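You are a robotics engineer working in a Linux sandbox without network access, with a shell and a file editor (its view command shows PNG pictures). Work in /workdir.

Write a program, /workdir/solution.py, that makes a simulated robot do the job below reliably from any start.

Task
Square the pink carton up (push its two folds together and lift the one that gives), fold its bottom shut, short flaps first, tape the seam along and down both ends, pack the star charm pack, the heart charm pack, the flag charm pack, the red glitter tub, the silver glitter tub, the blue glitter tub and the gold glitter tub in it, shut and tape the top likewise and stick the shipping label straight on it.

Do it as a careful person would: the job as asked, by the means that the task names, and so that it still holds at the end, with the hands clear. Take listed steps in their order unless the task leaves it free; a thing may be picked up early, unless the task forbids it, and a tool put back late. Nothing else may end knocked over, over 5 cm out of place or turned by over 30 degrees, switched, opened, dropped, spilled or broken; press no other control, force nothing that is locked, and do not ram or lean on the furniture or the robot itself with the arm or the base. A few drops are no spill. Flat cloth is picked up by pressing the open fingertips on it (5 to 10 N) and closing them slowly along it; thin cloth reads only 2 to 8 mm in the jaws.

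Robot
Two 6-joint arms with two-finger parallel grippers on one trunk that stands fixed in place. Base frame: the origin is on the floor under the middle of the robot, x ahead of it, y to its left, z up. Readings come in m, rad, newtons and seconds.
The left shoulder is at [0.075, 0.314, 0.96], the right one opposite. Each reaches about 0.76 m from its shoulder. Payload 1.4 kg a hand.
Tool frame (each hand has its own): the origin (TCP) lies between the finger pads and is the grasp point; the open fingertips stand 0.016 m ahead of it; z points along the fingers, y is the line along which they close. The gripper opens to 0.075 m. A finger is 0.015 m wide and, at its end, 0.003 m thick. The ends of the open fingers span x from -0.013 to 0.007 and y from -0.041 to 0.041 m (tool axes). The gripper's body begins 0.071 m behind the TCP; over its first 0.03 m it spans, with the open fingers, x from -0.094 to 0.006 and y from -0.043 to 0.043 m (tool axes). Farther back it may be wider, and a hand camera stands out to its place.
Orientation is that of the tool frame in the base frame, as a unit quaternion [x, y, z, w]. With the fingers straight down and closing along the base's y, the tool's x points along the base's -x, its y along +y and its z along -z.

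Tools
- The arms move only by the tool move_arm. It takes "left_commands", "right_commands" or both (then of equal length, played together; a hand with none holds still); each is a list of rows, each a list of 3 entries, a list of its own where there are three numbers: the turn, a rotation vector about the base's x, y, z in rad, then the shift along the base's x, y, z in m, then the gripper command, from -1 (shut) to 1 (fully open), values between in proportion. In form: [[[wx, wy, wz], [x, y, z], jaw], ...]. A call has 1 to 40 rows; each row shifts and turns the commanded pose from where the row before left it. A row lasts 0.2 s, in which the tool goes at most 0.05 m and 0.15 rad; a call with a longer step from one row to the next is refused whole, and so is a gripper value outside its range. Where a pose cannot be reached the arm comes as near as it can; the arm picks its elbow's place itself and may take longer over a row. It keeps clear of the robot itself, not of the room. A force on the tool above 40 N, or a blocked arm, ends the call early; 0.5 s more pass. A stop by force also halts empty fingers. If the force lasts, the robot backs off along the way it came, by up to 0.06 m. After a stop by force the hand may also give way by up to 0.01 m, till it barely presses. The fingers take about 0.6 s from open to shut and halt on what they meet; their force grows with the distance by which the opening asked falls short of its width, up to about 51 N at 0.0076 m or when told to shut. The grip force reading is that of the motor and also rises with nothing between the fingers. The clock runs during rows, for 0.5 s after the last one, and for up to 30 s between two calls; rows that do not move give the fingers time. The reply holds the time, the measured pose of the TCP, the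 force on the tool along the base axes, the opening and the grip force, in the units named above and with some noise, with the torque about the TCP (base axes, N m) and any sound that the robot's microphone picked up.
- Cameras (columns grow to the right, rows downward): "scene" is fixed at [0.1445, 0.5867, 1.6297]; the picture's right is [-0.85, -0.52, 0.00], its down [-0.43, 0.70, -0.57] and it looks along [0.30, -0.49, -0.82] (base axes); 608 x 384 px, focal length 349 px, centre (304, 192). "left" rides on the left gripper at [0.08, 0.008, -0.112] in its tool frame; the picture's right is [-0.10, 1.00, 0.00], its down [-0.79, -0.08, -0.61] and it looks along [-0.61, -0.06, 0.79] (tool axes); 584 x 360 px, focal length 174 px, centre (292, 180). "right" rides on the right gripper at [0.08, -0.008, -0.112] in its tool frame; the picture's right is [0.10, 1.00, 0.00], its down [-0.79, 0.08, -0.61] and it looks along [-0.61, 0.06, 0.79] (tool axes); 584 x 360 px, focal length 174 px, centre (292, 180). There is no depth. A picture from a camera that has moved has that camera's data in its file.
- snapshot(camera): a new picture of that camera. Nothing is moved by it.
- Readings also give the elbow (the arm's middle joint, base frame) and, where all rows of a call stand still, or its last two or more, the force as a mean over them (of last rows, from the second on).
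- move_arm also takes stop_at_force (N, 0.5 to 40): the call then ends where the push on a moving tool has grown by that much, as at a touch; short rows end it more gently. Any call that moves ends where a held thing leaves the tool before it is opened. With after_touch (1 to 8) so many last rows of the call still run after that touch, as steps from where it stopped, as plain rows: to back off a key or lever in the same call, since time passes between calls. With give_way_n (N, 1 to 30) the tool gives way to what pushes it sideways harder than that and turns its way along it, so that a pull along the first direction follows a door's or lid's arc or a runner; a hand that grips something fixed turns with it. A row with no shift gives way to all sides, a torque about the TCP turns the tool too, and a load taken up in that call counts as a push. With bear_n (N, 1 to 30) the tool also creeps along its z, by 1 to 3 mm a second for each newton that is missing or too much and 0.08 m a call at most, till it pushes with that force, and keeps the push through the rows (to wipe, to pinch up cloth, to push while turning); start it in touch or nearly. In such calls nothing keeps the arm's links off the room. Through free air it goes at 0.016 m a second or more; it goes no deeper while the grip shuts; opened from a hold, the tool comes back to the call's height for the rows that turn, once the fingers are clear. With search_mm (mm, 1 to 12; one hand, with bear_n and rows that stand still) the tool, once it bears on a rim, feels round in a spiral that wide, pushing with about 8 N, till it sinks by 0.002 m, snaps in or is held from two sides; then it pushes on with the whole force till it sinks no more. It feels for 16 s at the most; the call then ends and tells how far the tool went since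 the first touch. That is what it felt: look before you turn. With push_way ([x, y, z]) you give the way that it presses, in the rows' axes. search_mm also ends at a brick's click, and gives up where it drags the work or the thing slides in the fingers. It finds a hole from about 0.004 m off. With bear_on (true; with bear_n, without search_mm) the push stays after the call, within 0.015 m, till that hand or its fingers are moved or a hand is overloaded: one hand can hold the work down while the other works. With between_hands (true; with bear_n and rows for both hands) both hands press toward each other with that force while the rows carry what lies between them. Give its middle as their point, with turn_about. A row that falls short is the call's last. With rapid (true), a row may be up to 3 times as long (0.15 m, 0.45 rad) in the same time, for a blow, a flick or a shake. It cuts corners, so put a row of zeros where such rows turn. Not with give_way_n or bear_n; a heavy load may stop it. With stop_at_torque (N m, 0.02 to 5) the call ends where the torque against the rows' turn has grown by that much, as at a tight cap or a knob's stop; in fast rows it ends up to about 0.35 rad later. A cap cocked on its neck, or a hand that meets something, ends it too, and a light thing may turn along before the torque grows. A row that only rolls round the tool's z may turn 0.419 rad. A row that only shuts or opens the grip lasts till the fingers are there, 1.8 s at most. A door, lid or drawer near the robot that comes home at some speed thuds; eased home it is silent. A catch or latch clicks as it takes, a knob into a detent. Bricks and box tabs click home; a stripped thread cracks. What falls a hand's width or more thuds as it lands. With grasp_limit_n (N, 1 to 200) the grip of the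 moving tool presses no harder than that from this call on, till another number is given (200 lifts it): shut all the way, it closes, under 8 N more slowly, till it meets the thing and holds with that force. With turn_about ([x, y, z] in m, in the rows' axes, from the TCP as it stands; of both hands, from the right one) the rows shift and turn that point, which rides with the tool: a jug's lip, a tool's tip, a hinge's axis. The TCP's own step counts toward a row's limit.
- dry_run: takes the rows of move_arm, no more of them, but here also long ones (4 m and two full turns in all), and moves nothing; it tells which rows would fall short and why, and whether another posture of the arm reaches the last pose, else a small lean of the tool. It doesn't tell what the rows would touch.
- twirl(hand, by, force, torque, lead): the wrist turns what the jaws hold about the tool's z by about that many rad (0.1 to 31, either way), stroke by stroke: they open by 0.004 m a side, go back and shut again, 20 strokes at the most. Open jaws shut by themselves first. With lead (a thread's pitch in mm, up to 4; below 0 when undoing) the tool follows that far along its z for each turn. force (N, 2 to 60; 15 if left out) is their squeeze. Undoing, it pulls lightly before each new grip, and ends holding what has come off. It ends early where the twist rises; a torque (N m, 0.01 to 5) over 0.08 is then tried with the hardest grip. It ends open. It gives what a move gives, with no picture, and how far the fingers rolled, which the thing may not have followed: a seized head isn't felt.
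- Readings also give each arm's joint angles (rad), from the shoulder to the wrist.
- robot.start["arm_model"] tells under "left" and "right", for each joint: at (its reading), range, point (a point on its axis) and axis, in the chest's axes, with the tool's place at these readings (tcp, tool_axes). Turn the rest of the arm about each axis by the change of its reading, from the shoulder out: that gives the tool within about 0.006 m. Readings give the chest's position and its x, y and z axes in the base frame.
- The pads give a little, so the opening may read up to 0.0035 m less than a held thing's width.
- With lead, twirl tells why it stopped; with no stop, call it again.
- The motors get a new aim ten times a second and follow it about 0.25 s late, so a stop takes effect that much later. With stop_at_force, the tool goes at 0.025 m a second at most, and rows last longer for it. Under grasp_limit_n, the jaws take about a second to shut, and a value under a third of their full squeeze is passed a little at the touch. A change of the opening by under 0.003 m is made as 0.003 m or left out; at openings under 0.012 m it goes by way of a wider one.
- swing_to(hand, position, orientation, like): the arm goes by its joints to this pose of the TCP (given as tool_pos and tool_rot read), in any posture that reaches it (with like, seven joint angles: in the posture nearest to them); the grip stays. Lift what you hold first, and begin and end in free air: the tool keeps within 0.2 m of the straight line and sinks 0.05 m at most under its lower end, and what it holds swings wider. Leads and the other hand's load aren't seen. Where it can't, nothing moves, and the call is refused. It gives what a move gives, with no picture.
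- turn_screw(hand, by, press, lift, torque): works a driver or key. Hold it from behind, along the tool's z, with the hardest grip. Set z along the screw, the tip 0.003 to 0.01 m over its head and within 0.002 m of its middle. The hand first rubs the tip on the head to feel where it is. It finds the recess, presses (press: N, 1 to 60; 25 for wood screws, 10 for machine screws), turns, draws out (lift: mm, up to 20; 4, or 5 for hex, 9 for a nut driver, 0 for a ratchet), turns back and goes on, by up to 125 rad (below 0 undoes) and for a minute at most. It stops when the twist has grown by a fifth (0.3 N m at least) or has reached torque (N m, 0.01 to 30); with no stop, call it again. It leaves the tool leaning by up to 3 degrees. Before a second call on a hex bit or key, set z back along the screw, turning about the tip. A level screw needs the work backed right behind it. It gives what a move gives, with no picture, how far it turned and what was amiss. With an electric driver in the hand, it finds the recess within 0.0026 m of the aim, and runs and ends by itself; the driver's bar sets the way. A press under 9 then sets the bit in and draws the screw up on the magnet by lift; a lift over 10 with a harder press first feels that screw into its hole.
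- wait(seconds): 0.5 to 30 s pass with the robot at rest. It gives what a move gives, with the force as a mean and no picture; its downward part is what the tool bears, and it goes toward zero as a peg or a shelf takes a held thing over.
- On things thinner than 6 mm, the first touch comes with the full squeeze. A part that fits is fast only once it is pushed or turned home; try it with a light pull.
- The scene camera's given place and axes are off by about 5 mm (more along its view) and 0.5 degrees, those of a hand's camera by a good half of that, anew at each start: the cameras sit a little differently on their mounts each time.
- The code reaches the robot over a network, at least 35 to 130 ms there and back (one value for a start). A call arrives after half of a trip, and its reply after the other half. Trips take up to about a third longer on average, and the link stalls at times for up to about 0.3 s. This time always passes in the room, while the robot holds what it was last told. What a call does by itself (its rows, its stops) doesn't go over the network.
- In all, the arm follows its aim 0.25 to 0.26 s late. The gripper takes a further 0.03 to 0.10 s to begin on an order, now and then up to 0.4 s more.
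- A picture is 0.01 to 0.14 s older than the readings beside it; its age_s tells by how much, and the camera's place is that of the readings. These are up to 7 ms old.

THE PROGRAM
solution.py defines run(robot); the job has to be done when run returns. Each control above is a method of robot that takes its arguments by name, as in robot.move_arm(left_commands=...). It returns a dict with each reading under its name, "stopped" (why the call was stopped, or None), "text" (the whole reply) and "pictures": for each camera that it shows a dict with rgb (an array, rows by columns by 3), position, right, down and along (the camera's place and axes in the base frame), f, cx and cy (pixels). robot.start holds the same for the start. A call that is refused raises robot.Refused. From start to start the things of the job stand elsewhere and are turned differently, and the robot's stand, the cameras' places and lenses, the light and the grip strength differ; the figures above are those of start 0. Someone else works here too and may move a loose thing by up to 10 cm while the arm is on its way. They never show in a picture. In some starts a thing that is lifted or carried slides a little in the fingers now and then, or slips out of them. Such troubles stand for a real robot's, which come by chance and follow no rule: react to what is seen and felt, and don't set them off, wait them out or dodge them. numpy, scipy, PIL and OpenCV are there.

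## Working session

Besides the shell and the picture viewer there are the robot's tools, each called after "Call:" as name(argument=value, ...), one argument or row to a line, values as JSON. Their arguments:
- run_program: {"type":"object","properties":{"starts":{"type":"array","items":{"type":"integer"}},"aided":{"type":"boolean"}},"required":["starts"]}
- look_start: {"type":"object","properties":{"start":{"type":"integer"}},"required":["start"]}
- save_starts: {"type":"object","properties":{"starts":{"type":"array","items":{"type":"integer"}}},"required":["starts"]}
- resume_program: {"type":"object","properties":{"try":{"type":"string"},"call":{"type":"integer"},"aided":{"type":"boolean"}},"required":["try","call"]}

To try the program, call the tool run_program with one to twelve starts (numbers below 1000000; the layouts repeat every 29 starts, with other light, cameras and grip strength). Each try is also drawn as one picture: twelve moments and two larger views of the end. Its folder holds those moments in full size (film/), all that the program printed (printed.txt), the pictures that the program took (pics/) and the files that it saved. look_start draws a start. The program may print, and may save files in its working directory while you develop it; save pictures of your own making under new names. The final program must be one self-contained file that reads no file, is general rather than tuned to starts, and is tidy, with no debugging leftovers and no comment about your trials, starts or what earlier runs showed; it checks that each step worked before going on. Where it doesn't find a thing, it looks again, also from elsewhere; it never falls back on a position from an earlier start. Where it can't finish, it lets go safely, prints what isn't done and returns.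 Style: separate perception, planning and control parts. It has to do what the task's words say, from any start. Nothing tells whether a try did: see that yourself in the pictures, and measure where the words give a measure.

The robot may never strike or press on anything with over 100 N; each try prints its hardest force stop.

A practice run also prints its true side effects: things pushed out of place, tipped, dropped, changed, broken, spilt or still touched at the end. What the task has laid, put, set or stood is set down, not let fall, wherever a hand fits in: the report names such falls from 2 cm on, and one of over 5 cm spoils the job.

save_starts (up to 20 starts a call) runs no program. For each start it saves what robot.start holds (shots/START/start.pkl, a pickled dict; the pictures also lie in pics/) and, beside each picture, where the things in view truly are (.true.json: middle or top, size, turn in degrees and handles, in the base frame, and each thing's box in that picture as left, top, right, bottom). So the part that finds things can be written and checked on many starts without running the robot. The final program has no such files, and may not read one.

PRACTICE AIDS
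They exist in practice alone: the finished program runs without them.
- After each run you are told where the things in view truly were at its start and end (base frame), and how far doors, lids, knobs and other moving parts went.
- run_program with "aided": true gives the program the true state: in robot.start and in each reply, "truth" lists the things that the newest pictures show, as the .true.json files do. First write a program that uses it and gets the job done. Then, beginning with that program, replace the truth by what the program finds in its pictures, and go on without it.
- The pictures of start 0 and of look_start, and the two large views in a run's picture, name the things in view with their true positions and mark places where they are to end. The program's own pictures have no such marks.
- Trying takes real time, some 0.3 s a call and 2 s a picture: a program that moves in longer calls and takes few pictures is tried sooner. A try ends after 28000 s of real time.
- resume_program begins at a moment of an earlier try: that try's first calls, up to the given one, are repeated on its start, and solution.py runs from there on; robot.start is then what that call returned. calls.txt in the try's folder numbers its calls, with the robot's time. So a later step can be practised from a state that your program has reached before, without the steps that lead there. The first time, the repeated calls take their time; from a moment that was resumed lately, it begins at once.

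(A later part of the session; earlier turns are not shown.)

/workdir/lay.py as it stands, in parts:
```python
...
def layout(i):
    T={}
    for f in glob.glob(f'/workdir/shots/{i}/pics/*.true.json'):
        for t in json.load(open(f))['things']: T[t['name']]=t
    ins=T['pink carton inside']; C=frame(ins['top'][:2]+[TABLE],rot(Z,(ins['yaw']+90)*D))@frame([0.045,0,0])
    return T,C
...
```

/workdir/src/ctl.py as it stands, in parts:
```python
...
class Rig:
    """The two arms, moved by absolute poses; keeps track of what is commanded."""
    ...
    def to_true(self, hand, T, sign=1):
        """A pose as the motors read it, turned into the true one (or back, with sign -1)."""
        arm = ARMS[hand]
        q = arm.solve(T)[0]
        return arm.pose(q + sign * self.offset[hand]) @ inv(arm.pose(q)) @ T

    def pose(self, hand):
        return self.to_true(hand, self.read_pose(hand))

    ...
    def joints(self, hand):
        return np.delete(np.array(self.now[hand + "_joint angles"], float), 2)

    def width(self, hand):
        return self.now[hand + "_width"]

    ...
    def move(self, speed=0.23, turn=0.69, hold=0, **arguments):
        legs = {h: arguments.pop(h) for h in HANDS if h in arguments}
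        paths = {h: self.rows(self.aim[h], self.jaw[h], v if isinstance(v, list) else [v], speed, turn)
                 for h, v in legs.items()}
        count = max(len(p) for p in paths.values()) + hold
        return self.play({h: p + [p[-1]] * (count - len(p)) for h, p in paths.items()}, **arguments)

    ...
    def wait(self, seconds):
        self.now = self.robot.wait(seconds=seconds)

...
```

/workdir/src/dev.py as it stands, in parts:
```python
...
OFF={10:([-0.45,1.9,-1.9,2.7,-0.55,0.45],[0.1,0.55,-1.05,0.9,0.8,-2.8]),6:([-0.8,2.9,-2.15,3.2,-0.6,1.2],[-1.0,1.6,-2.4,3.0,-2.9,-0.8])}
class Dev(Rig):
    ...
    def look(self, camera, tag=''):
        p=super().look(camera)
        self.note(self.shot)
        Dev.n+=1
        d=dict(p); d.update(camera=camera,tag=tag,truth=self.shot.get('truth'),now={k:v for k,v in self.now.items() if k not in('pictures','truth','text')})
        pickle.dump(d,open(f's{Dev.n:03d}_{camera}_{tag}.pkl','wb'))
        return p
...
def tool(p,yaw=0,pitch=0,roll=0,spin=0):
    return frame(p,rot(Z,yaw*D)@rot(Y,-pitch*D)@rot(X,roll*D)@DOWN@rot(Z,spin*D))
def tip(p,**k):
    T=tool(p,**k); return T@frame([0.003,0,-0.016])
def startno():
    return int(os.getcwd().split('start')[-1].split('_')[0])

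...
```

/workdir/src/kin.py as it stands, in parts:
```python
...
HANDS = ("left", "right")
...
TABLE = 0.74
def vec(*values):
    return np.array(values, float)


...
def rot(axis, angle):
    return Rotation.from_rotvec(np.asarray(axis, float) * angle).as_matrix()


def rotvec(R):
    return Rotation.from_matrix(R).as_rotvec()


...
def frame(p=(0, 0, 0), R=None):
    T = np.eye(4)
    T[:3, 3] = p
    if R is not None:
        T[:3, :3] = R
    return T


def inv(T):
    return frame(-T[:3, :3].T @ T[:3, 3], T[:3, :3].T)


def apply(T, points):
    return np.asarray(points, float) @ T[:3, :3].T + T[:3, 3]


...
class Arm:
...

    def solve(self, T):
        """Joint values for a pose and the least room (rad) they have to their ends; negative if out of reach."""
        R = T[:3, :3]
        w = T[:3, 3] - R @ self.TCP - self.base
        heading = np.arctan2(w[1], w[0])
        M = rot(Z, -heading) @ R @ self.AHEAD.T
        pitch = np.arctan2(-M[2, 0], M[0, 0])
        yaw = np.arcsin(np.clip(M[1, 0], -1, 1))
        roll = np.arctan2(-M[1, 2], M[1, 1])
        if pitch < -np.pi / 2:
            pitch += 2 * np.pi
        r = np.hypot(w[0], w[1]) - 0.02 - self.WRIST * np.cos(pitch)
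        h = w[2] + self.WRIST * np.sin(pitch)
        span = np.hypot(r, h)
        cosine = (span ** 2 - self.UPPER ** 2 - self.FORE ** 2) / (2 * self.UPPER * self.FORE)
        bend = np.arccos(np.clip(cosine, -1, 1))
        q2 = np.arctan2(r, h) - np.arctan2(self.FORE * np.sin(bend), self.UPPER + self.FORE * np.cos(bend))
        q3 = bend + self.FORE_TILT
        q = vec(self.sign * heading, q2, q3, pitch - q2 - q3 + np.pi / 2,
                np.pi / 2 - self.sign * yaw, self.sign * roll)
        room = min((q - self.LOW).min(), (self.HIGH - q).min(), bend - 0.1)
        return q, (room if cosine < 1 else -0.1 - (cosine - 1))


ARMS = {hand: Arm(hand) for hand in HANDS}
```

```bash
cd /workdir && cat src/vis.py lay.py mont.py up.py pr.sh
```

```text
import cv2
from kin import *


class View:
    """A picture with the pose of the camera that took it."""

    def __init__(self, picture, pose=None):
        self.rgb = np.asarray(picture["rgb"], np.float32)
        self.f, self.centre = picture["f"], vec(picture["cx"] - 0.5, picture["cy"] - 0.5)
        self.given = frame(picture["position"], axes(picture["along"], x=picture["right"]))
        self.pose = self.given if pose is None else pose
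        self.size = vec(self.rgb.shape[1], self.rgb.shape[0])
        self.cache = {}

    def project(self, points, pose=None):
        c = apply(inv(self.pose if pose is None else pose), points)
        return c[..., :2] / np.maximum(c[..., 2:], 1e-3) * self.f + self.centre

    def rays(self, pixels, pose=None):
        c = (np.asarray(pixels, float) - self.centre) / self.f
        return np.concatenate([c, np.ones(c.shape[:-1] + (1,))], -1) @ (self.pose if pose is None else pose)[:3, :3].T

    def on_level(self, pixels, height):
        d = self.rays(pixels)
        return self.pose[:3, 3] + d * (height - self.pose[2, 3]) / d[..., 2:]

    def inside(self, pixels, border=1.0):
        return ((pixels >= border) & (pixels <= self.size - 1 - border)).all(-1)


def sample(image, pixels):
    flat = np.asarray(pixels, np.float32).reshape(-1, 2)
    columns = 1024
    padded = np.resize(flat, (-(-len(flat) // columns) * columns, 2)).reshape(-1, columns, 2)
    values = cv2.remap(image, padded[..., 0], padded[..., 1], cv2.INTER_LINEAR, borderMode=cv2.BORDER_REPLICATE)
    return values.reshape((-1,) + image.shape[2:])[:len(flat)].reshape(np.shape(pixels)[:-1] + image.shape[2:])


def balanced(view):
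    """The picture with its colour cast taken out, judged by the grey table and walls."""
    if "balanced" not in view.cache:
        few = view.rgb[::3, ::3].reshape(-1, 3)
        log = np.log(few + 4)
        a, b = log[:, 0] - log[:, 1], log[:, 2] - log[:, 1]
        grey = (few[:, 1] > 50) & (few.max(1) < 250) & (abs(a) < 0.13) & (abs(b) < 0.2)
        cast = vec(np.median(a[grey]), 0, np.median(b[grey])) if grey.sum() > 300 else np.zeros(3)
        view.cache["balanced"] = (view.rgb * np.exp(-cast)).astype(np.float32)
    return view.cache["balanced"]


def chroma(view):
    """Log ratios of red and of blue to green, and the brightness."""
    if "chroma" not in view.cache:
        rgb = cv2.GaussianBlur(balanced(view), (0, 0), 0.7)
        log = np.log(rgb + 4)
        view.cache["chroma"] = log[..., 0] - log[..., 1], log[..., 2] - log[..., 1], rgb.mean(2)
    return view.cache["chroma"]


def pink(view):
    """Where the carton's colour is, and a measure of it that mixes linearly across an edge."""
    if "pink" not in view.cache:
        a, b, light = chroma(view)
        rgb = cv2.GaussianBlur(balanced(view), (0, 0), 0.7)
        mask = (a > 0.15) & (a < 0.85) & (b > -0.06) & (b < 0.35) & (light > 22)
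        amount = rgb[..., 0] - 1.8 * rgb[..., 1] + 0.8 * rgb[..., 2]
        view.cache["pink"] = mask.astype(np.float32), amount
    return view.cache["pink"]


def blocked(origin, directions, poses, halves, reach=np.inf):
    """For each ray, whether it meets one of the boxes before it has gone `reach` times its direction."""
    o = np.einsum("bji,bj->bi", poses[:, :3, :3], origin - poses[:, :3, 3])[:, None]
    d = np.einsum("bji,nj->bni", poses[:, :3, :3], directions)
    d = np.where(abs(d) < 1e-9, 1e-9, d)
    t0, t1 = (-halves[:, None] - o) / d, (halves[:, None] - o) / d
    near, far = np.minimum(t0, t1).max(2), np.maximum(t0, t1).min(2)
    return ((near < far) & (far > 0) & (near < reach)).any(0)


def outline(view, camera, poses, halves, spacing=0.008):
    """Points on the outline of a set of boxes: their box, their place in it, and the outward normal in the picture."""
    eye, owners, places, alongs = camera[:3, 3], [], [], []
    for index, (T, half) in enumerate(zip(poses, halves)):
        e = T[:3, :3].T @ (eye - T[:3, 3])
        for k in range(3):
            if half[k] < 0.004:
                continue
            i, j = (k + 1) % 3, (k + 2) % 3
            count = max(2, int(2 * half[k] / spacing))
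            for si in (-1, 1):
                for sj in (-1, 1):
                    if (si * e[i] > half[i]) != (sj * e[j] > half[j]):
                        p = np.zeros((count, 3))
                        p[:, i], p[:, j] = si * half[i], sj * half[j]
                        p[:, k] = np.linspace(-1, 1, count) * (half[k] - 0.003)
                        owners.append(np.full(count, index))
                        places.append(p)
                        alongs.append(np.tile(T[:3, k], (count, 1)))
    owners, places, alongs = np.concatenate(owners), np.concatenate(places), np.concatenate(alongs)
    points = placed(poses, owners, places)
    pixels = view.project(points, camera)
    keep = view.inside(pixels, 3) & ((points - eye) @ camera[:3, 2] > 0.02)
    owners, places, alongs, points, pixels = (v[keep] for v in (owners, places, alongs, points, pixels))
    tangent = view.project(points + 1e-3 * alongs, camera) - pixels
    normal = tangent[:, ::-1] * vec(1, -1) / np.maximum(np.linalg.norm(tangent, axis=1, keepdims=True), 1e-9)
    plus = blocked(eye, view.rays(pixels + 0.15 * normal, camera), poses, halves)
    minus = blocked(eye, view.rays(pixels - 0.15 * normal, camera), poses, halves)
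    normal = np.where(plus[:, None], -normal, normal)
    keep = (plus != minus) & ~blocked(eye, view.rays(pixels + 3 * normal, camera), poses, halves)
    return owners[keep], places[keep], normal[keep]


def placed(poses, owners, places):
    return np.einsum("nij,nj->ni", poses[owners, :3, :3], places) + poses[owners, :3, 3]


def own_hand(view, pixels, opening):
    """Which pixels of a hand's camera show the gripper that carries it."""
    u, v = abs(pixels[..., 0] - 292), pixels[..., 1]
    tip = 640 * opening
    finger = (v > 150) & (u > tip - 12) & (u < tip + 12 + (v - 150) * (0.6 + 5.5 * opening))
    return np.where(v > 238, u < 110 + 450 * opening, finger)


def find_edges(view, layer, pixels, normals, reach, hidden=None):
    """Offsets along the normals to where the layer's colour ends, and which of them were found."""
    mask, amount = layer
    steps = np.arange(-reach - 3, reach + 3.01, 0.5)
    lines = pixels[:, None] + steps[None, :, None] * normals[:, None]
    inside, level = sample(mask, lines), sample(amount, lines)
    free = view.inside(lines)
    if hidden is not None:
        free &= ~hidden(lines)
    slope = level[:, 5:-7] - level[:, 7:-5]
    fits = (inside[:, :-12] > 0.5) & (inside[:, 3:-9] > 0.5) & (inside[:, 12:] < 0.5) & free[:, :-12] & free[:, 12:]
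    fits &= (slope >= level[:, 4:-8] - level[:, 6:-6]) & (slope >= level[:, 6:-6] - level[:, 8:-4]) & (slope > 2.5)
    score = np.where(fits, slope * np.exp(-0.5 * (steps[6:-6] / (0.7 * reach)) ** 2), 0)
    best = score.argmax(1)
    rows = np.arange(len(pixels))
    before, at, after = (level[rows, best + 5 + k] - level[rows, best + 7 + k] for k in (-1, 0, 1))
    fine = 0.5 * (before - after) / np.minimum(before - 2 * at + after, -1e-6)
    return steps[6:-6][best] + 0.5 * np.clip(fine, -1, 1), score[rows, best] > 0
import sys,json,glob; sys.path.insert(0,'/workdir/src')
from dev import *
def layout(i):
    T={}
    for f in glob.glob(f'/workdir/shots/{i}/pics/*.true.json'):
        for t in json.load(open(f))['things']: T[t['name']]=t
    ins=T['pink carton inside']; C=frame(ins['top'][:2]+[TABLE],rot(Z,(ins['yaw']+90)*D))@frame([0.045,0,0])
    return T,C
if __name__=='__main__':
  for i in range(29):
    T,C=layout(i)
    it=sorted([tuple(np.round(apply(inv(C),t['centre'])[:2]*1e3).astype(int)-[0,110]) for k,t in T.items() if 'tub' in k or 'pack' in k],key=lambda p:p[1])
    al=np.array([t['centre'] for k,t in T.items() if 'tub' in k or 'pack' in k])
    print(i,np.round(C[:2,3],3),T['pink carton inside']['yaw']+90,'near',[(int(a),int(b)) for a,b in it[:3]],'items x',al[:,0].min(),al[:,0].max(),'y',al[:,1].min(),al[:,1].max(),'reach %.2f'%np.hypot(al[:,0]-.06,al[:,1]-.3).max())
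import sys
from PIL import Image, ImageDraw
def mont(paths,out,cols,crop=None,s=1,labels=None):
    ims=[]
    for i,p in enumerate(paths):
        im=Image.open(p).convert('RGB')
        if crop: im=im.crop(crop)
        im=im.resize((int(im.width*s),int(im.height*s)),Image.LANCZOS)
        ImageDraw.Draw(im).text((3,3),labels[i] if labels else p[-28:],fill=(255,255,0),stroke_width=1,stroke_fill=(0,0,0))
        ims.append(im)
    w=max(i.width for i in ims);h=max(i.height for i in ims)
    rows=(len(ims)+cols-1)//cols
    M=Image.new('RGB',(w*cols,h*rows))
    for i,im in enumerate(ims): M.paste(im,((i%cols)*w,(i//cols)*h))
    M.save(out)
if __name__=='__main__':
    mont(sys.argv[4:],sys.argv[1],int(sys.argv[2]),None,float(sys.argv[3]))
import sys
from PIL import Image
p=sys.argv[1]; out=sys.argv[2]; s=float(sys.argv[3])
im=Image.open(p)
if len(sys.argv)>4:
    im=im.crop(tuple(map(int,sys.argv[4:8])))
im=im.resize((int(im.width*s),int(im.height*s)),Image.LANCZOS); im.save(out)
#!/bin/bash
n=${1:-$(ls runs | tail -1 | cut -d_ -f1)}
for d in runs/${n}_*; do echo "## $d"; grep -v '^====' $d/printed.txt | cut -c1-${2:-220}; done
```

View /workdir/start0/pics/000_scene.png

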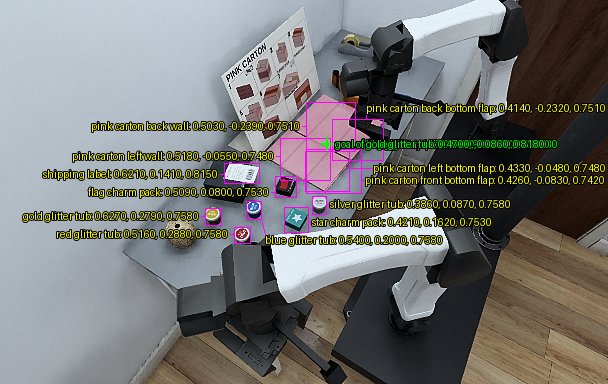

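```bash
cd /workdir && ./pr.sh 008 200; python3 lay.py; ls pics v
```

```text
## runs/008_start35
[2.4] above    l[416 -59 816] e[-2  1  2] F[-5  5  0] r[ 422 -473  853] e[ 2 -5 -1] F[-4  2  0] | C[0.425, -0.185, 0.742] y-90.0 t0 bw=178 lbf=0 ltf=0 lw=2 rw=2
[4.7] down     l[414 -58 746] e[-4  2  6] F[-6  6 12] r[ 416 -468  753] e[-4  1 11] F[-2 -3 15] | C[0.425, -0.185, 0.742] y-90.0 t0 bw=178 lbf=0 lw=2 rbf=-0 rw=2
-0.0010599451943792415 -0.007915935748476932
[7.4] touch    l[414 -58 746] e[-5  2  6] F[-5  5 11] r[ 419 -441  755] e[ -1 -24  -1] F[  0 -13  12] | C[0.424, -0.177, 0.742] y-90.0 t0 bw=178 lbf=0 ltf=0 lw=2 rbf=-0 rw=2
[8.6] a6       l[413 -58 746] e[-5  2  6] F[-4  5 12] r[ 421 -434  758] e[  2 -17  -8] F[ 0 -4 -3] | C[0.425, -0.168, 0.742] y-89.0 t0 bw=178 lbf=0 ltf=0 lw=2 rbf=-0 rw=2
[9.4] a12      l[413 -58 746] e[-5  2  6] F[-4  5 12] r[ 423 -434  773] e[  3 -17  -7] F[ 1 -6 -3] | C[0.425, -0.168, 0.746] y-89.0 t2 bw=178 lbf=0 ltf=0 lw=2 rbf=-0 rw=2
[10.5] a20      l[413 -58 746] e[-5  2  6] F[-4  5 13] r[ 426 -431  792] e[  6 -19  -8] F[ 0 -7 -2] | C[0.426, -0.168, 0.752] y-88.0 t5 bw=178 lbf=0 ltf=0 lw=2 rbf=-0 rw=2
[11.7] a30      l[413 -58 746] e[-5  2  6] F[-4  4 13] r[ 431 -428  812] e[ 11 -24  -9] F[ 2 -9 -2] | C[0.428, -0.167, 0.758] y-88.0 t8 bbf=0 bw=178 fbf=0 lbf=0 ltf=0 lw=2 rbf=-0 rw=2
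[12.7] a45      l[413 -58 746] e[-5  2  6] F[-3  4 13] r[ 436 -421  837] e[ 16 -34  -8] F[  4 -13   0] | C[0.429, -0.166, 0.765] y-87.0 t12 bbf=0 bw=178 fbf=0 lbf=0 ltf=0 lw=2 rbf=-0 rw=2
[14.0] a60      l[413 -58 746] e[-5  2  6] F[-4  5 12] r[ 440 -411  857] e[ 20 -52  -9] F[  4 -20   4] | C[0.43, -0.165, 0.771] y-86.0 t16 bbf=0 bw=178 fbf=0 lbf=0 ltf=0 lw=2 rbf=-0 rw=2
[15.5] a75      l[413 -58 747] e[-5  2  6] F[-4  4 14] r[ 449 -401  871] e[ 29 -74  -9] F[  5 -27   7] | C[0.433, -0.163, 0.776] y-85.0 t18 bw=178 fbf=0 lbf=0 ltf=0 lw=2 rbf=-0 rw=2
[16.8] a90      l[413 -55 746] e[-5  4  6] F[-3  5 16] r[ 465 -387  882] e[ 46 -95  -3] F[  5 -33  10] | C[0.439, -0.159, 0.779] y-81.0 t20 bw=178 fbf=0 lbf=0 ltf=0 lw=2 rbf=-0 rw=2
[19.6] end      l[410 -27 793] e[ -8  25 -11] F[-1  7 -5] r[ 425 -382  899] e[  6 -20  -5] F[-2 -5  1] | C[0.422, -0.129, 0.813] y-88.0 t16 bw=178 lbf=0 ltf=0 lw=2 rbf=-0 rw=2
## runs/008_start6
[3.3] above    l[419 -63 816] e[ 1 -4  1] F[-5  5 -1] r[ 418 -470  851] e[-1 -2 -3] F[-4  3  1] | C[0.425, -0.185, 0.742] y-90.0 t0 bw=178 fbf=0 lbf=0 ltf=0 lw=2
[5.5] down     l[414 -58 747] e[-4  2  6] F[-1  1 12] r[ 416 -468  752] e[-4  1 10] F[-2 -3 17] | C[0.425, -0.185, 0.742] y-90.0 t0 bw=178 fbf=0 lbf=0 ltf=0 lw=2
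-0.0017103807890174183 -0.0078390016286497
[7.9] touch    l[413 -58 746] e[-5  2  6] F[-1  2 14] r[ 420 -441  755] e[  1 -12   0] F[ 2 -8  6] | C[0.424, -0.175, 0.742] y-90.0 t0 bbf=0 bw=178 lbf=0 ltf=0 lw=2
[8.8] a6       l[413 -58 747] e[-5  2  6] F[-1  1 14] r[ 422 -437  760] e[ 3 -9 -5] F[ 2 -4 -3] | C[0.424, -0.169, 0.743] y-89.0 t1 bw=178 lbf=0 ltf=0 lw=2 rbf=-0 rw=2
[9.6] a12      l[413 -58 747] e[-5  2  6] F[-2  2 14] r[ 424 -435  775] e[  5 -10  -5] F[ 2 -6 -1] | C[0.425, -0.169, 0.747] y-89.0 t3 bw=178 lbf=0 ltf=0 lw=2 rbf=-0 rw=2
[10.5] a20      l[413 -58 747] e[-5  2  6] F[-1  2 14] r[ 425 -433  792] e[  5 -14  -7] F[ 2 -6 -3] | C[0.425, -0.169, 0.752] y-89.0 t5 bw=178 lbf=0 ltf=0 lw=2 rbf=-0 rw=2
[11.6] a30      l[413 -58 746] e[-5  2  6] F[-2  1 13] r[ 428 -429  814] e[  9 -21  -6] F[  4 -10  -1] | C[0.426, -0.168, 0.759] y-88.0 t9 bw=178 fbf=0 lbf=0 ltf=0 lw=2 rbf=-0 rw=2
[12.7] a45      l[413 -58 747] e[-5  2  6] F[-1  1 13] r[ 433 -422  836] e[ 13 -35  -8] F[  5 -14   1] | C[0.427, -0.167, 0.765] y-88.0 t12 bw=178 fbf=0 lbf=0 ltf=0 lw=2 rbf=-0 rw=2
[13.9] a60      l[413 -58 747] e[-6  2  6] F[-1  3 14] r[ 442 -412  857] e[ 22 -52  -9] F[  4 -20   4] | C[0.43, -0.165, 0.771] y-86.0 t16 bw=178 fbf=0 lbf=0 ltf=0 lw=2 rbf=-0 rw=2
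[15.2] a75      l[413 -54 746] e[-5  6  6] F[-2  5 16] r[ 450 -397  871] e[ 30 -71  -8] F[  4 -25   8] | C[0.433, -0.159, 0.776] y-85.0 t18 bw=178 fbf=0 lbf=0 ltf=0 lw=2 rbf=-0 rw=2
[16.4] a90      l[413 -44 746] e[-5 16  6] F[-2  8 19] r[ 460 -378  878] e[ 41 -87  -6] F[  5 -32  10] | C[0.438, -0.146, 0.778] y-83.0 t19 bw=178 fbf=0 lbf=0 ltf=0 lw=2 rbf=-0 rw=2
[18.9] end      l[418 -50 802] e[ 0  1 -2] F[ 1  0 -2] r[ 417 -365  904] e[-2 -3  0] F[-4  2  0] | C[0.42, -0.127, 0.742] y-89.0 t0 bw=178 fbf=-0 lbf=0 ltf=0 lw=2 rbf=-0 rw=2
0 [ 0.515 -0.09 ] -5.0 near [(-144, 55), (-21, 59), (-115, 133)] items x 0.386 0.627 y 0.08 0.288 reach 0.57
1 [ 0.525 -0.235] 0.0 near [(59, 57), (-50, 85), (-142, 143)] items x 0.383 0.621 y -0.068 0.154 reach 0.64
2 [ 0.425 -0.185] 0.0 near [(106, 32), (-27, 66), (-117, 86)] items x 0.278 0.531 y -0.043 0.175 reach 0.58
3 [ 0.437 -0.142] -1.0 near [(17, 54), (-48, 100), (-113, 103)] items x 0.306 0.475 y 0.022 0.259 reach 0.48
4 [ 0.457 -0.23 ] -19.0 near [(-200, -105), (-208, -15), (-22, 57)] items x 0.269 0.501 y -0.16 0.13 reach 0.56
5 [ 0.504 -0.208] 11.0 near [(-115, 41), (39, 54), (-56, 96)] items x 0.362 0.593 y -0.082 0.221 reach 0.56
6 [ 0.425 -0.185] 0.0 near [(-160, 31), (32, 53), (48, 123)] items x 0.265 0.552 y -0.044 0.169 reach 0.51
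7 [ 0.336 -0.263] 15.0 near [(202, -54), (100, 57), (203, 69)] items x 0.324 0.517 y -0.157 0.215 reach 0.65
8 [ 0.485 -0.244] 7.0 near [(181, 20), (210, 106), (-5, 109)] items x 0.449 0.667 y -0.092 0.213 reach 0.71
9 [ 0.495 -0.134] 3.0 near [(-77, 50), (63, 66), (-83, 131)] items x 0.371 0.57 y 0.022 0.234 reach 0.55
10 [ 0.525 -0.135] 0.0 near [(-137, 67), (-26, 74), (83, 89)] items x 0.388 0.662 y 0.042 0.222 reach 0.61
11 [ 0.478 -0.187] 4.0 near [(-59, 69), (57, 118), (-109, 148)] items x 0.351 0.613 y -0.012 0.187 reach 0.57
12 [ 0.443 -0.226] 3.0 near [(-63, 85), (110, 99), (-117, 183)] items x 0.311 0.542 y -0.034 0.233 reach 0.57
13 [ 0.534 -0.14 ] 0.0 near [(-27, 58), (62, 66), (104, 156)] items x 0.451 0.638 y 0.028 0.317 reach 0.60
14 [ 0.548 -0.272] -13.0 near [(25, 77), (-172, 79), (-106, 121)] items x 0.412 0.614 y -0.095 0.131 reach 0.68
15 [ 0.444 -0.239] 2.0 near [(-31, 60), (125, 121), (31, 131)] items x 0.385 0.6 y -0.071 0.121 reach 0.59
16 [ 0.552 -0.21 ] -9.0 near [(-185, -36), (-86, 95), (23, 105)] items x 0.37 0.615 y -0.108 0.204 reach 0.63
17 [ 0.45  -0.149] 13.0 near [(145, 74), (21, 75), (-74, 140)] items x 0.322 0.556 y 0.036 0.275 reach 0.54
18 [ 0.405 -0.113] 3.0 near [(-24, 64), (130, 110), (52, 117)] items x 0.337 0.604 y 0.06 0.268 reach 0.54
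19 [ 0.522 -0.22 ] 7.0 near [(-148, 3), (31, 62), (-56, 62)] items x 0.361 0.6 y -0.125 0.128 reach 0.58
20 [ 0.536 -0.273] 3.0 near [(60, 81), (-29, 115), (-110, 167)] items x 0.402 0.719 y -0.079 0.197 reach 0.69
21 [ 0.495 -0.222] 6.0 near [(86, 52), (-39, 69), (-19, 149)] items x 0.437 0.645 y -0.052 0.196 reach 0.61
22 [ 0.498 -0.149] 0.0 near [(-146, 42), (-69, 51), (49, 54)] items x 0.352 0.583 y 0.003 0.231 reach 0.56
23 [ 0.528 -0.268] 4.0 near [(64, 118), (-31, 142), (-86, 211)] items x 0.401 0.706 y -0.036 0.179 reach 0.67
24 [ 0.504 -0.235] -2.0 near [(180, 27), (-43, 55), (-2, 129)] items x 0.467 0.689 y -0.104 0.197 reach 0.75
25 [ 0.432 -0.277] -7.0 near [(-165, 54), (-178, 118), (68, 150)] items x 0.283 0.546 y -0.095 0.148 reach 0.57
26 [ 0.423 -0.237] -5.0 near [(-50, 53), (59, 83), (-109, 159)] items x 0.338 0.538 y -0.07 0.181 reach 0.56
27 [ 0.51  -0.171] 0.0 near [(135, 54), (-27, 91), (149, 140)] items x 0.447 0.675 y -0.007 0.244 reach 0.66
28 [ 0.401 -0.202] 17.0 near [(206, 69), (16, 85), (131, 108)] items x 0.341 0.546 y -0.011 0.167 reach 0.56
pics:

v:
a.png
b.png
```

```bash
cd /workdir && ls runs/008_start35/*.pkl && cat > /tmp/k.py <<'E'
import sys,glob; sys.path.insert(0,'/workdir/src'); sys.path.insert(0,'/workdir')
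from dev import *
def jac(arm,q):
    T=arm.pose(q); J=np.zeros((6,6))
    for i in range(6):
        d=q.copy(); d[i]+=1e-5; U=arm.pose(d)
        J[:3,i]=(U[:3,3]-T[:3,3])/1e-5; J[3:,i]=rotvec(U[:3,:3]@T[:3,:3].T)/1e-5
    return J
off=np.array(OFF[6][1])*D
E={'s003':(6,-19,-8),'s004':(20,-52,-9),'s005':(46,-95,-3)}
for k,e in E.items():
    d=pickle.load(open(glob.glob(f'runs/008_start35/{k}*')[0],'rb')); n=d['now']
    q=np.delete(np.array(n['right_joint angles']),2); arm=ARMS['right']
    T=arm.pose(q+off); A=tool(T[:3,3]-np.array(e)*1e-3,yaw=0,roll=25,pitch=10)
    qa=arm.solve(A)[0]-off
    W=np.r_[n['right_contact_force'],n['right_ft_torque']]
    tau=jac(arm,q).T@W
    print(k,'dq',np.round(q-qa,3),'tau',np.round(tau,2),'K',np.round(tau/(q-qa)))
print([k for k in n])
from lay import layout
for i in range(29):
    T,C=layout(i); g=T.get('blue tape gun')
    if g: print(i,np.round(apply(inv(C),g['centre'])[:2]*1e3+[0,264]).astype(int),round(g['yaw']-T['pink carton inside']['yaw']-90),end=' | ')
E
python3 /tmp/k.py
```

```text
runs/008_start35/s001_left_.pkl
runs/008_start35/s002_right_.pkl
runs/008_start35/s003_scene_.pkl
runs/008_start35/s004_scene_.pkl
runs/008_start35/s005_scene_.pkl
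runs/008_start35/s006_scene_.pkl
s003 dq [-0.006 -0.     0.007 -0.066  0.069 -0.03 ] tau [-2.56  0.09 -0.84 -0.88  1.14 -0.31] K [ 416. -613. -114.   13.   17.   11.]
s004 dq [-0.022 -0.    -0.014 -0.121  0.193 -0.08 ] tau [-7.09 -2.45 -4.2  -2.46  2.88 -0.87] K [ 328. 7717.  303.   20.   15.   11.]
s005 dq [-0.039 -0.008 -0.023 -0.204  0.389 -0.173] tau [-12.84  -4.91  -6.58  -3.26   5.43  -1.7 ] K [331. 587. 284.  16.  14.  10.]
['stopped', 'time', 'left_tool_pos', 'left_tool_rot', 'left_contact_force', 'left_ft_torque', 'left_width', 'left_finger_force', 'left_joint angles', 'left_elbow', 'right_tool_pos', 'right_tool_rot', 'right_contact_force', 'right_ft_torque', 'right_width', 'right_finger_force', 'right_joint angles', 'right_elbow', "right joints allow a turn about the tool's z of", 'chest position', 'chest axes']
```

```bash
cd /workdir && python3 - <<'E'
s=open('src/kin.py').read()
s=s.replace('''    def solve(self, T):''','''    def jacobian(self, q):
        T, columns = self.pose(q), []
        for step in 1e-5 * np.eye(6):
            U = self.pose(q + step)
            columns.append(np.r_[U[:3, 3] - T[:3, 3], rotvec(U[:3, :3] @ T[:3, :3].T)])
        return np.array(columns).T / 1e-5

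    def pushing(self, T, force, point=None):
        """The pose to command so that the soft joints stay at T while the tool exerts a force at a point."""
        q = self.solve(T)[0]
        lever = 0.016 * T[:3, 2] if point is None else point - T[:3, 3]
        return self.pose(q + self.jacobian(q).T @ np.r_[force, np.cross(lever, force)] / self.STIFFNESS)

    def solve(self, T):''')
s=s.replace('''    AHEAD =''','''    STIFFNESS = vec(320, 320, 320, 16, 14, 10.5)
    AHEAD =''')
open('src/kin.py','w').write(s)
s=open('src/dev.py').read()
s+='''
TRACE=[]
_play=Rig.play
def _tplay(self,paths,**o):
    r=_play(self,paths,**o)
    TRACE.append(dict(t=self.now['time'],o=o,ok=r,**{h:dict(sent=self.to_true(h,self.aim[h],-1),q=self.joints(h),T=self.pose(h),F=np.array(self.now[h+'_contact_force']),M=np.array(self.now[h+'_ft_torque']),w=self.width(h)) for h in HANDS},truth=self.now.get('truth')))
    return r
Dev.play=_tplay
def pad():
    pickle.dump(TRACE,open('trace.pkl','wb'))
    print(' '*2600+'.')
'''
open('src/dev.py','w').write(s)
E
cat > solution.py <<'E'
import sys; sys.path.insert(0,'/workdir/src')
from dev import *
def run(robot):
    g=Dev(robot); v=startno()//29
    ins=g.truth['pink carton inside']; yaw=(ins['yaw']+90)
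    C=frame(ins['top'][:2]+[TABLE],rot(Z,yaw*D))@frame([0.045,0,0])
    P=lambda y,z,x=0.025: apply(C,[x,y,z]); ey=C[:3,1]
    rl,rr,h=[(35,35,0.003),(35,35,0.006),(35,35,0.009),(45,45,0.005)][v]
    L=lambda y,z: tip(P(y,z),yaw=yaw,roll=-rl,pitch=0)
    R=lambda y,z: tip(P(y,z),yaw=yaw,roll=rr,pitch=0)
    AL,AR=ARMS['left'],ARMS['right']
    g.move(left=(L(0.125,0.08),-1),right=(R(-0.28,0.10),-1)); g.log('above')
    g.look('scene');g.look('left');g.look('right')
    g.move(left=[L(0.122,0.02),AL.pushing(L(0.122,-0.008),-5*Z)],right=[R(-0.277,0.02),AR.pushing(R(-0.277,-0.004),-5*Z)],speed=0.1,hold=2); g.log('down')
    dz=g.pose('right')[2,3]-R(0,0)[2,3]; dl=g.pose('left')[2,3]-L(0,0)[2,3]; print(dz,dl)
    c=0
    for i in range(3):
        g.move(right=R(-0.277,dz+h+c),hold=1); c+=dz+h-(g.pose('right')[2,3]-R(0,0)[2,3])
    g.log('hover')
    g.move(right=R(-0.245,dz+h+c),speed=0.04,hold=1); g.log('touch')
    yr=apply(inv(C),(g.pose('right')@frame([-0.003,0,0.016]))[:3,3])[1]; print('yr',yr)
    for F in (8,16,22):
        g.move(left=AL.pushing(L(0.122,dl),-F*ey-6*Z),right=AR.pushing(R(yr,dz+h+c),F*ey),speed=0.1,hold=1); g.log('F%d'%F)
    g.look('left');g.look('right')
    for a in (6,12,20,30,45,60,75,90):
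        F=22 if a<15 else 12 if a<35 else 6
        y=yr+0.148*(1-np.cos(a*D)); z=0.148*np.sin(a*D)+dz+h-0.005
        g.move(left=AL.pushing(L(0.122,dl),-F*ey-6*Z),right=AR.pushing(R(y,z),F*ey+2*Z),speed=0.1); g.log('a%d'%a)
        if a in (20,60,90): g.look('scene')
    g.move(left=L(0.13,0.05),right=R(-0.17,0.15)); g.wait(1)
    g.look('scene'); g.log('end'); pad()
E
python3 - <<'E'
import sys; sys.path.insert(0,'/workdir')
from lay import *
T,C=layout(10); print(T.keys())
import json,glob
for f in glob.glob('/workdir/shots/10/pics/*.true.json'): print(f,[t['name'] for t in json.load(open(f))['things'] if 'gun' in t['name']])
for i in range(29):
    T,C=layout(i); g=T.get('blue tape gun')
    if g: print(i,np.round(apply(inv(C),g['centre'])[:2]*1e3+[0,264]).astype(int),round(g['yaw']-T['pink carton inside']['yaw']-90),end=' | ')
E
```

```text
dict_keys(['pink carton', 'star charm pack', 'pink carton inside', 'heart charm pack', 'flag charm pack', 'red glitter tub', 'silver glitter tub', 'blue glitter tub', 'gold glitter tub', 'shipping label', 'pink carton left bottom flap', 'pink carton front bottom flap', 'pink carton back bottom flap', 'ball of twine', 'pink carton left wall', 'pink carton right bottom flap'])
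/workdir/shots/10/pics/000_scene.true.json []
/workdir/shots/10/pics/000_right.true.json []
/workdir/shots/10/pics/000_left.true.json []
```

Call:
run_program(
  starts=[10,39,68,97],
  aided=true,
)

```text
start 10: the program ran to its end; ended at 21 s after 28 calls; force stops 0; side effects: none; picture: runs/009_start10/film.png
truly, at the start (base frame, m): pink carton middle [0.525, -0.135, 0.742], turned -90.0 degrees; star charm pack middle [0.608, 0.064, 0.753], turned 97.0 degrees; pink carton inside top [0.48, -0.135, 0.818], turned -90.0 degrees; heart charm pack middle [0.48, 0.141, 0.753], turned 152.0 degrees; flag charm pack middle [0.499, 0.049, 0.753], turned 60.0 degrees; red glitter tub middle [0.576, 0.169, 0.758], turned -143.0 degrees; silver glitter tub middle [0.391, 0.151, 0.758], turned -126.0 degrees; blue glitter tub middle [0.662, 0.222, 0.758], turned -32.0 degrees; gold glitter tub middle [0.388, 0.042, 0.758], turned 94.0 degrees; shipping label middle [0.673, 0.12, 0.815], turned -90.0 degrees; pink carton left bottom flap middle [0.44, -0.1, 0.748], turned to 0.0 degrees (shut 90.0, open 0.0); pink carton front bottom flap middle [0.436, -0.135, 0.742], turned to 0.0 degrees (shut 90.0, open 0.0); pink carton back bottom flap middle [0.436, -0.285, 0.751], turned to 0.0 degrees (shut 90.0, open 0.0); ball of twine middle [0.5, 0.35, 0.775], turned 40.0 degrees; pink carton left wall middle [0.525, -0.1, 0.748], turned to 2.0 degrees (shut 90.0, open 0.0); pink carton right bottom flap middle [0.44, -0.32, 0.744], turned to -0.0 degrees (shut 90.0, open 0.0)
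truly, at the end (base frame, m): pink carton middle [0.525, -0.135, 0.742], turned -90.0 degrees; star charm pack middle [0.608, 0.064, 0.753], turned 97.0 degrees; pink carton inside top [0.48, -0.135, 0.818], turned -90.0 degrees; heart charm pack middle [0.48, 0.141, 0.753], turned 152.0 degrees; flag charm pack middle [0.499, 0.049, 0.753], turned 60.0 degrees; red glitter tub middle [0.576, 0.169, 0.758], turned -143.0 degrees; silver glitter tub middle [0.391, 0.151, 0.758], turned -126.0 degrees; blue glitter tub middle [0.662, 0.222, 0.758], turned -32.0 degrees; gold glitter tub middle [0.388, 0.042, 0.758], turned 94.0 degrees; shipping label middle [0.673, 0.12, 0.815], turned -90.0 degrees; pink carton left wall middle [0.525, -0.1, 0.748], turned to 2.0 degrees (shut 90.0, open 0.0); pink carton left top flap middle [0.61, -0.1, 0.748], turned to 0.0 degrees (shut 90.0, open 0.0); pink carton left bottom flap middle [0.44, -0.1, 0.748], turned to 0.0 degrees (shut 90.0, open 0.0); pink carton front top flap middle [0.614, -0.135, 0.742], turned to 0.0 degrees (shut 90.0, open 0.0); pink carton front bottom flap middle [0.436, -0.135, 0.742], turned to 0.0 degrees (shut 90.0, open 0.0); pink carton back wall middle [0.525, -0.285, 0.751], turned to 178.0 degrees (shut 90.0, open 0.0)
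truly, parts that move: pink carton left bottom flap turns from 90 (shut) to 0 (open) degrees: 0 at the start, 0 to 0 on the way, 0 at the end; pink carton front bottom flap turns from 90 (shut) to 0 (open) degrees: 0 at the start, 0 to 0 on the way, 0 at the end; pink carton back bottom flap turns from 90 (shut) to 0 (open) degrees: 0 at the start, 0 to 0 on the way, 0 at the end; pink carton left wall turns from 90 (shut) to 0 (open) degrees: 2 at the start, 2 to 2 on the way, 2 at the end; pink carton right bottom flap turns from 90 (shut) to 0 (open) degrees: -0 at the start, -0 to -0 on the way, -0 at the end; pink carton right wall turns from 90 (shut) to 0 (open) degrees: 2 at the start, 2 to 2 on the way, 2 at the end; pink carton back wall turns from 90 (shut) to 0 (open) degrees: 178 at the start, 178 to 178 on the way, 178 at the end; pink carton right top flap turns from 90 (shut) to 0 (open) degrees: -0 at the start, -0 to -0 on the way, -0 at the end
                                                                                                                                                                                                                                                                                                                                                                                                                                                                                                                                                                                                                                                                                                                                                                                                                                                                                                                                                                                                                                                                                                                                                                                                                                                                                                                                                                                                                                                                             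                                                                                                                                                                                                                                                                                                                                                                                                                                                                                                                                                                                                                                                                                                                                                                                                                                                                                                                                                                                                                                                                                                                     .

start 39: the program ran to its end; ended at 20 s after 28 calls; force stops 0; side effects: none; picture: runs/009_start39/film.png
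truly, at the start (base frame, m): star charm pack middle [0.608, 0.064, 0.753], turned 97.0 degrees; pink carton inside top [0.48, -0.135, 0.818], turned -90.0 degrees; heart charm pack middle [0.48, 0.141, 0.753], turned 152.0 degrees; flag charm pack middle [0.499, 0.049, 0.753], turned 60.0 degrees; red glitter tub middle [0.576, 0.169, 0.758], turned -143.0 degrees; silver glitter tub middle [0.391, 0.151, 0.758], turned -126.0 degrees; blue glitter tub middle [0.662, 0.222, 0.758], turned -32.0 degrees; gold glitter tub middle [0.388, 0.042, 0.758], turned 94.0 degrees; shipping label middle [0.673, 0.12, 0.815], turned -90.0 degrees; pink carton left bottom flap middle [0.44, -0.1, 0.748], turned to 0.0 degrees (shut 90.0, open 0.0); pink carton front bottom flap middle [0.436, -0.135, 0.742], turned to 0.0 degrees (shut 90.0, open 0.0); pink carton left wall middle [0.525, -0.1, 0.748], turned to 2.0 degrees (shut 90.0, open 0.0); pink carton back bottom flap middle [0.436, -0.285, 0.751], turned to 0.0 degrees (shut 90.0, open 0.0); pink carton right bottom flap middle [0.44, -0.32, 0.744], turned to -0.0 degrees (shut 90.0, open 0.0); pink carton back wall middle [0.525, -0.285, 0.751], turned to 178.0 degrees (shut 90.0, open 0.0); pink carton left top flap middle [0.61, -0.1, 0.748], turned to 0.0 degrees (shut 90.0, open 0.0)
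truly, at the end (base frame, m): pink carton middle [0.525, -0.135, 0.742], turned -90.0 degrees; star charm pack middle [0.608, 0.064, 0.753], turned 97.0 degrees; pink carton inside top [0.48, -0.135, 0.818], turned -90.0 degrees; heart charm pack middle [0.48, 0.141, 0.753], turned 152.0 degrees; flag charm pack middle [0.499, 0.049, 0.753], turned 60.0 degrees; red glitter tub middle [0.576, 0.169, 0.758], turned -143.0 degrees; silver glitter tub middle [0.391, 0.151, 0.758], turned -126.0 degrees; blue glitter tub middle [0.662, 0.222, 0.758], turned -32.0 degrees; gold glitter tub middle [0.388, 0.042, 0.758], turned 94.0 degrees; shipping label middle [0.673, 0.12, 0.815], turned -90.0 degrees; pink carton left wall middle [0.525, -0.1, 0.748], turned to 2.0 degrees (shut 90.0, open 0.0); pink carton left top flap middle [0.61, -0.1, 0.748], turned to 0.0 degrees (shut 90.0, open 0.0); pink carton left bottom flap middle [0.44, -0.1, 0.748], turned to 0.0 degrees (shut 90.0, open 0.0); pink carton front top flap middle [0.614, -0.135, 0.742], turned to 0.0 degrees (shut 90.0, open 0.0); pink carton front bottom flap middle [0.436, -0.135, 0.742], turned to 0.0 degrees (shut 90.0, open 0.0); pink carton back wall middle [0.525, -0.285, 0.751], turned to 178.0 degrees (shut 90.0, open 0.0)
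truly, parts that move: pink carton left bottom flap turns from 90 (shut) to 0 (open) degrees: 0 at the start, 0 to 0 on the way, 0 at the end; pink carton front bottom flap turns from 90 (shut) to 0 (open) degrees: 0 at the start, 0 to 0 on the way, 0 at the end; pink carton left wall turns from 90 (shut) to 0 (open) degrees: 2 at the start, 2 to 2 on the way, 2 at the end; pink carton back bottom flap turns from 90 (shut) to 0 (open) degrees: 0 at the start, 0 to 0 on the way, 0 at the end; pink carton right bottom flap turns from 90 (shut) to 0 (open) degrees: -0 at the start, -0 to -0 on the way, -0 at the end; pink carton back wall turns from 90 (shut) to 0 (open) degrees: 178 at the start, 178 to 178 on the way, 178 at the end; pink carton left top flap turns from 90 (shut) to 0 (open) degrees: 0 at the start, 0 to 0 on the way, 0 at the end; pink carton right wall turns from 90 (shut) to 0 (open) degrees: 2 at the start, 2 to 2 on the way, 2 at the end
                                                                                                                                                                                                                                                                                                                                                                                                                                                                                                                                                                                                                                                                                                                                                                                                                                                                                                                                                                                                                                                                                                                                                                                                                                                                                                                                                                                                                                                                                  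                                                                                                                                                                                                                                                                                                                                                                                                                                                                                                                                                                                                                                                                                                                                                                                                                                                                                                                                                                                                                                                                                                                .

start 68: the program ran to its end; ended at 20 s after 28 calls; force stops 0; side effects: none; picture: runs/009_start68/film.png
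truly, at the start (base frame, m): pink carton middle [0.525, -0.135, 0.742], turned -90.0 degrees; star charm pack middle [0.608, 0.064, 0.753], turned 97.0 degrees; pink carton inside top [0.48, -0.135, 0.818], turned -90.0 degrees; heart charm pack middle [0.48, 0.141, 0.753], turned 152.0 degrees; flag charm pack middle [0.499, 0.049, 0.753], turned 60.0 degrees; red glitter tub middle [0.576, 0.169, 0.758], turned -143.0 degrees; silver glitter tub middle [0.391, 0.151, 0.758], turned -126.0 degrees; blue glitter tub middle [0.662, 0.222, 0.758], turned -32.0 degrees; gold glitter tub middle [0.388, 0.042, 0.758], turned 94.0 degrees; shipping label middle [0.673, 0.12, 0.815], turned -90.0 degrees; pink carton left bottom flap middle [0.44, -0.1, 0.748], turned to 0.0 degrees (shut 90.0, open 0.0); pink carton front bottom flap middle [0.436, -0.135, 0.742], turned to 0.0 degrees (shut 90.0, open 0.0); ball of twine middle [0.5, 0.35, 0.775], turned 40.0 degrees; pink carton back bottom flap middle [0.436, -0.285, 0.751], turned to 0.0 degrees (shut 90.0, open 0.0); pink carton left wall middle [0.525, -0.1, 0.748], turned to 2.0 degrees (shut 90.0, open 0.0); pink carton right bottom flap middle [0.44, -0.32, 0.744], turned to -0.0 degrees (shut 90.0, open 0.0)
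truly, at the end (base frame, m): pink carton middle [0.525, -0.135, 0.742], turned -90.0 degrees; star charm pack middle [0.608, 0.064, 0.753], turned 97.0 degrees; pink carton inside top [0.48, -0.135, 0.818], turned -90.0 degrees; heart charm pack middle [0.48, 0.141, 0.753], turned 152.0 degrees; flag charm pack middle [0.499, 0.049, 0.753], turned 60.0 degrees; red glitter tub middle [0.576, 0.169, 0.758], turned -143.0 degrees; silver glitter tub middle [0.391, 0.151, 0.758], turned -126.0 degrees; blue glitter tub middle [0.662, 0.222, 0.758], turned -32.0 degrees; gold glitter tub middle [0.388, 0.042, 0.758], turned 94.0 degrees; shipping label middle [0.673, 0.12, 0.815], turned -90.0 degrees; pink carton left wall middle [0.525, -0.1, 0.748], turned to 2.0 degrees (shut 90.0, open 0.0); pink carton left top flap middle [0.61, -0.1, 0.748], turned to 0.0 degrees (shut 90.0, open 0.0); pink carton left bottom flap middle [0.44, -0.1, 0.748], turned to 0.0 degrees (shut 90.0, open 0.0); pink carton front top flap middle [0.614, -0.135, 0.742], turned to 0.0 degrees (shut 90.0, open 0.0); pink carton front bottom flap middle [0.436, -0.135, 0.742], turned to 0.0 degrees (shut 90.0, open 0.0); pink carton back wall middle [0.525, -0.285, 0.751], turned to 178.0 degrees (shut 90.0, open 0.0)
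truly, parts that move: pink carton left bottom flap turns from 90 (shut) to 0 (open) degrees: 0 at the start, 0 to 0 on the way, 0 at the end; pink carton front bottom flap turns from 90 (shut) to 0 (open) degrees: 0 at the start, 0 to 0 on the way, 0 at the end; pink carton back bottom flap turns from 90 (shut) to 0 (open) degrees: 0 at the start, 0 to 0 on the way, 0 at the end; pink carton left wall turns from 90 (shut) to 0 (open) degrees: 2 at the start, 2 to 2 on the way, 2 at the end; pink carton right bottom flap turns from 90 (shut) to 0 (open) degrees: -0 at the start, -0 to -0 on the way, -0 at the end; pink carton right wall turns from 90 (shut) to 0 (open) degrees: 2 at the start, 2 to 2 on the way, 2 at the end; pink carton back wall turns from 90 (shut) to 0 (open) degrees: 178 at the start, 178 to 178 on the way, 178 at the end; pink carton left top flap turns from 90 (shut) to 0 (open) degrees: 0 at the start, 0 to 0 on the way, 0 at the end
                                                                                                                                                                                                                                                                                                                                                                                                                                                                                                                                                                                                                                                                                                                                                                                                                                                                                                                                                                                                                                                                                                                                                                                                                                                                                                                                                                                                                                                                                  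                                                                                                                                                                                                                                                                                                                                                                                                                                                                                                                                                                                                                                                                                                                                                                                                                                                                                                                                                                                                                                                                                                                .

start 97: the program ran to its end; ended at 19 s after 28 calls; force stops 0; side effects: none; picture: runs/009_start97/film.png
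truly, at the start (base frame, m): pink carton middle [0.525, -0.135, 0.742], turned -90.0 degrees; star charm pack middle [0.608, 0.064, 0.753], turned 97.0 degrees; pink carton inside top [0.48, -0.135, 0.818], turned -90.0 degrees; heart charm pack middle [0.48, 0.141, 0.753], turned 152.0 degrees; flag charm pack middle [0.499, 0.049, 0.753], turned 60.0 degrees; red glitter tub middle [0.576, 0.169, 0.758], turned -143.0 degrees; silver glitter tub middle [0.391, 0.151, 0.758], turned -126.0 degrees; blue glitter tub middle [0.662, 0.222, 0.758], turned -32.0 degrees; gold glitter tub middle [0.388, 0.042, 0.758], turned 94.0 degrees; shipping label middle [0.673, 0.12, 0.815], turned -90.0 degrees; pink carton left bottom flap middle [0.44, -0.1, 0.748], turned to 0.0 degrees (shut 90.0, open 0.0); pink carton front bottom flap middle [0.436, -0.135, 0.742], turned to 0.0 degrees (shut 90.0, open 0.0); pink carton left wall middle [0.525, -0.1, 0.748], turned to 2.0 degrees (shut 90.0, open 0.0); pink carton back bottom flap middle [0.436, -0.285, 0.751], turned to 0.0 degrees (shut 90.0, open 0.0); pink carton right bottom flap middle [0.44, -0.32, 0.744], turned to -0.0 degrees (shut 90.0, open 0.0); pink carton back wall middle [0.525, -0.285, 0.751], turned to 178.0 degrees (shut 90.0, open 0.0)
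truly, at the end (base frame, m): pink carton middle [0.525, -0.135, 0.742], turned -90.0 degrees; star charm pack middle [0.608, 0.064, 0.753], turned 97.0 degrees; pink carton inside top [0.48, -0.135, 0.818], turned -90.0 degrees; heart charm pack middle [0.48, 0.141, 0.753], turned 152.0 degrees; flag charm pack middle [0.499, 0.049, 0.753], turned 60.0 degrees; red glitter tub middle [0.576, 0.169, 0.758], turned -143.0 degrees; silver glitter tub middle [0.391, 0.151, 0.758], turned -126.0 degrees; blue glitter tub middle [0.662, 0.222, 0.758], turned -32.0 degrees; gold glitter tub middle [0.388, 0.042, 0.758], turned 94.0 degrees; shipping label middle [0.673, 0.12, 0.815], turned -90.0 degrees; pink carton left wall middle [0.525, -0.1, 0.748], turned to 2.0 degrees (shut 90.0, open 0.0); pink carton left top flap middle [0.61, -0.1, 0.748], turned to 0.0 degrees (shut 90.0, open 0.0); pink carton left bottom flap middle [0.44, -0.1, 0.748], turned to 0.0 degrees (shut 90.0, open 0.0); pink carton front top flap middle [0.614, -0.135, 0.742], turned to 0.0 degrees (shut 90.0, open 0.0); pink carton front bottom flap middle [0.436, -0.135, 0.742], turned to 0.0 degrees (shut 90.0, open 0.0); pink carton back wall middle [0.525, -0.285, 0.751], turned to 178.0 degrees (shut 90.0, open 0.0)
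truly, parts that move: pink carton left bottom flap turns from 90 (shut) to 0 (open) degrees: 0 at the start, 0 to 0 on the way, 0 at the end; pink carton front bottom flap turns from 90 (shut) to 0 (open) degrees: 0 at the start, 0 to 0 on the way, 0 at the end; pink carton left wall turns from 90 (shut) to 0 (open) degrees: 2 at the start, 2 to 2 on the way, 2 at the end; pink carton back bottom flap turns from 90 (shut) to 0 (open) degrees: 0 at the start, 0 to 0 on the way, 0 at the end; pink carton right bottom flap turns from 90 (shut) to 0 (open) degrees: -0 at the start, -0 to -0 on the way, -0 at the end; pink carton back wall turns from 90 (shut) to 0 (open) degrees: 178 at the start, 178 to 178 on the way, 178 at the end; pink carton right wall turns from 90 (shut) to 0 (open) degrees: 2 at the start, 2 to 2 on the way, 2 at the end; pink carton right top flap turns from 90 (shut) to 0 (open) degrees: -0 at the start, -0 to -0 on the way, -0 at the end
                                                                                                                                                                                                                                                                                                                                                                                                                                                                                                                                                                                                                                                                                                                                                                                                                                                                                                                                                                                                                                                                                                                                                                                                                                                                                                                                                                                                                                                                             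                                                                                                                                                                                                                                                                                                                                                                                                                                                                                                                                                                                                                                                                                                                                                                                                                                                                                                                                                                                                                                                                                                                     .
```

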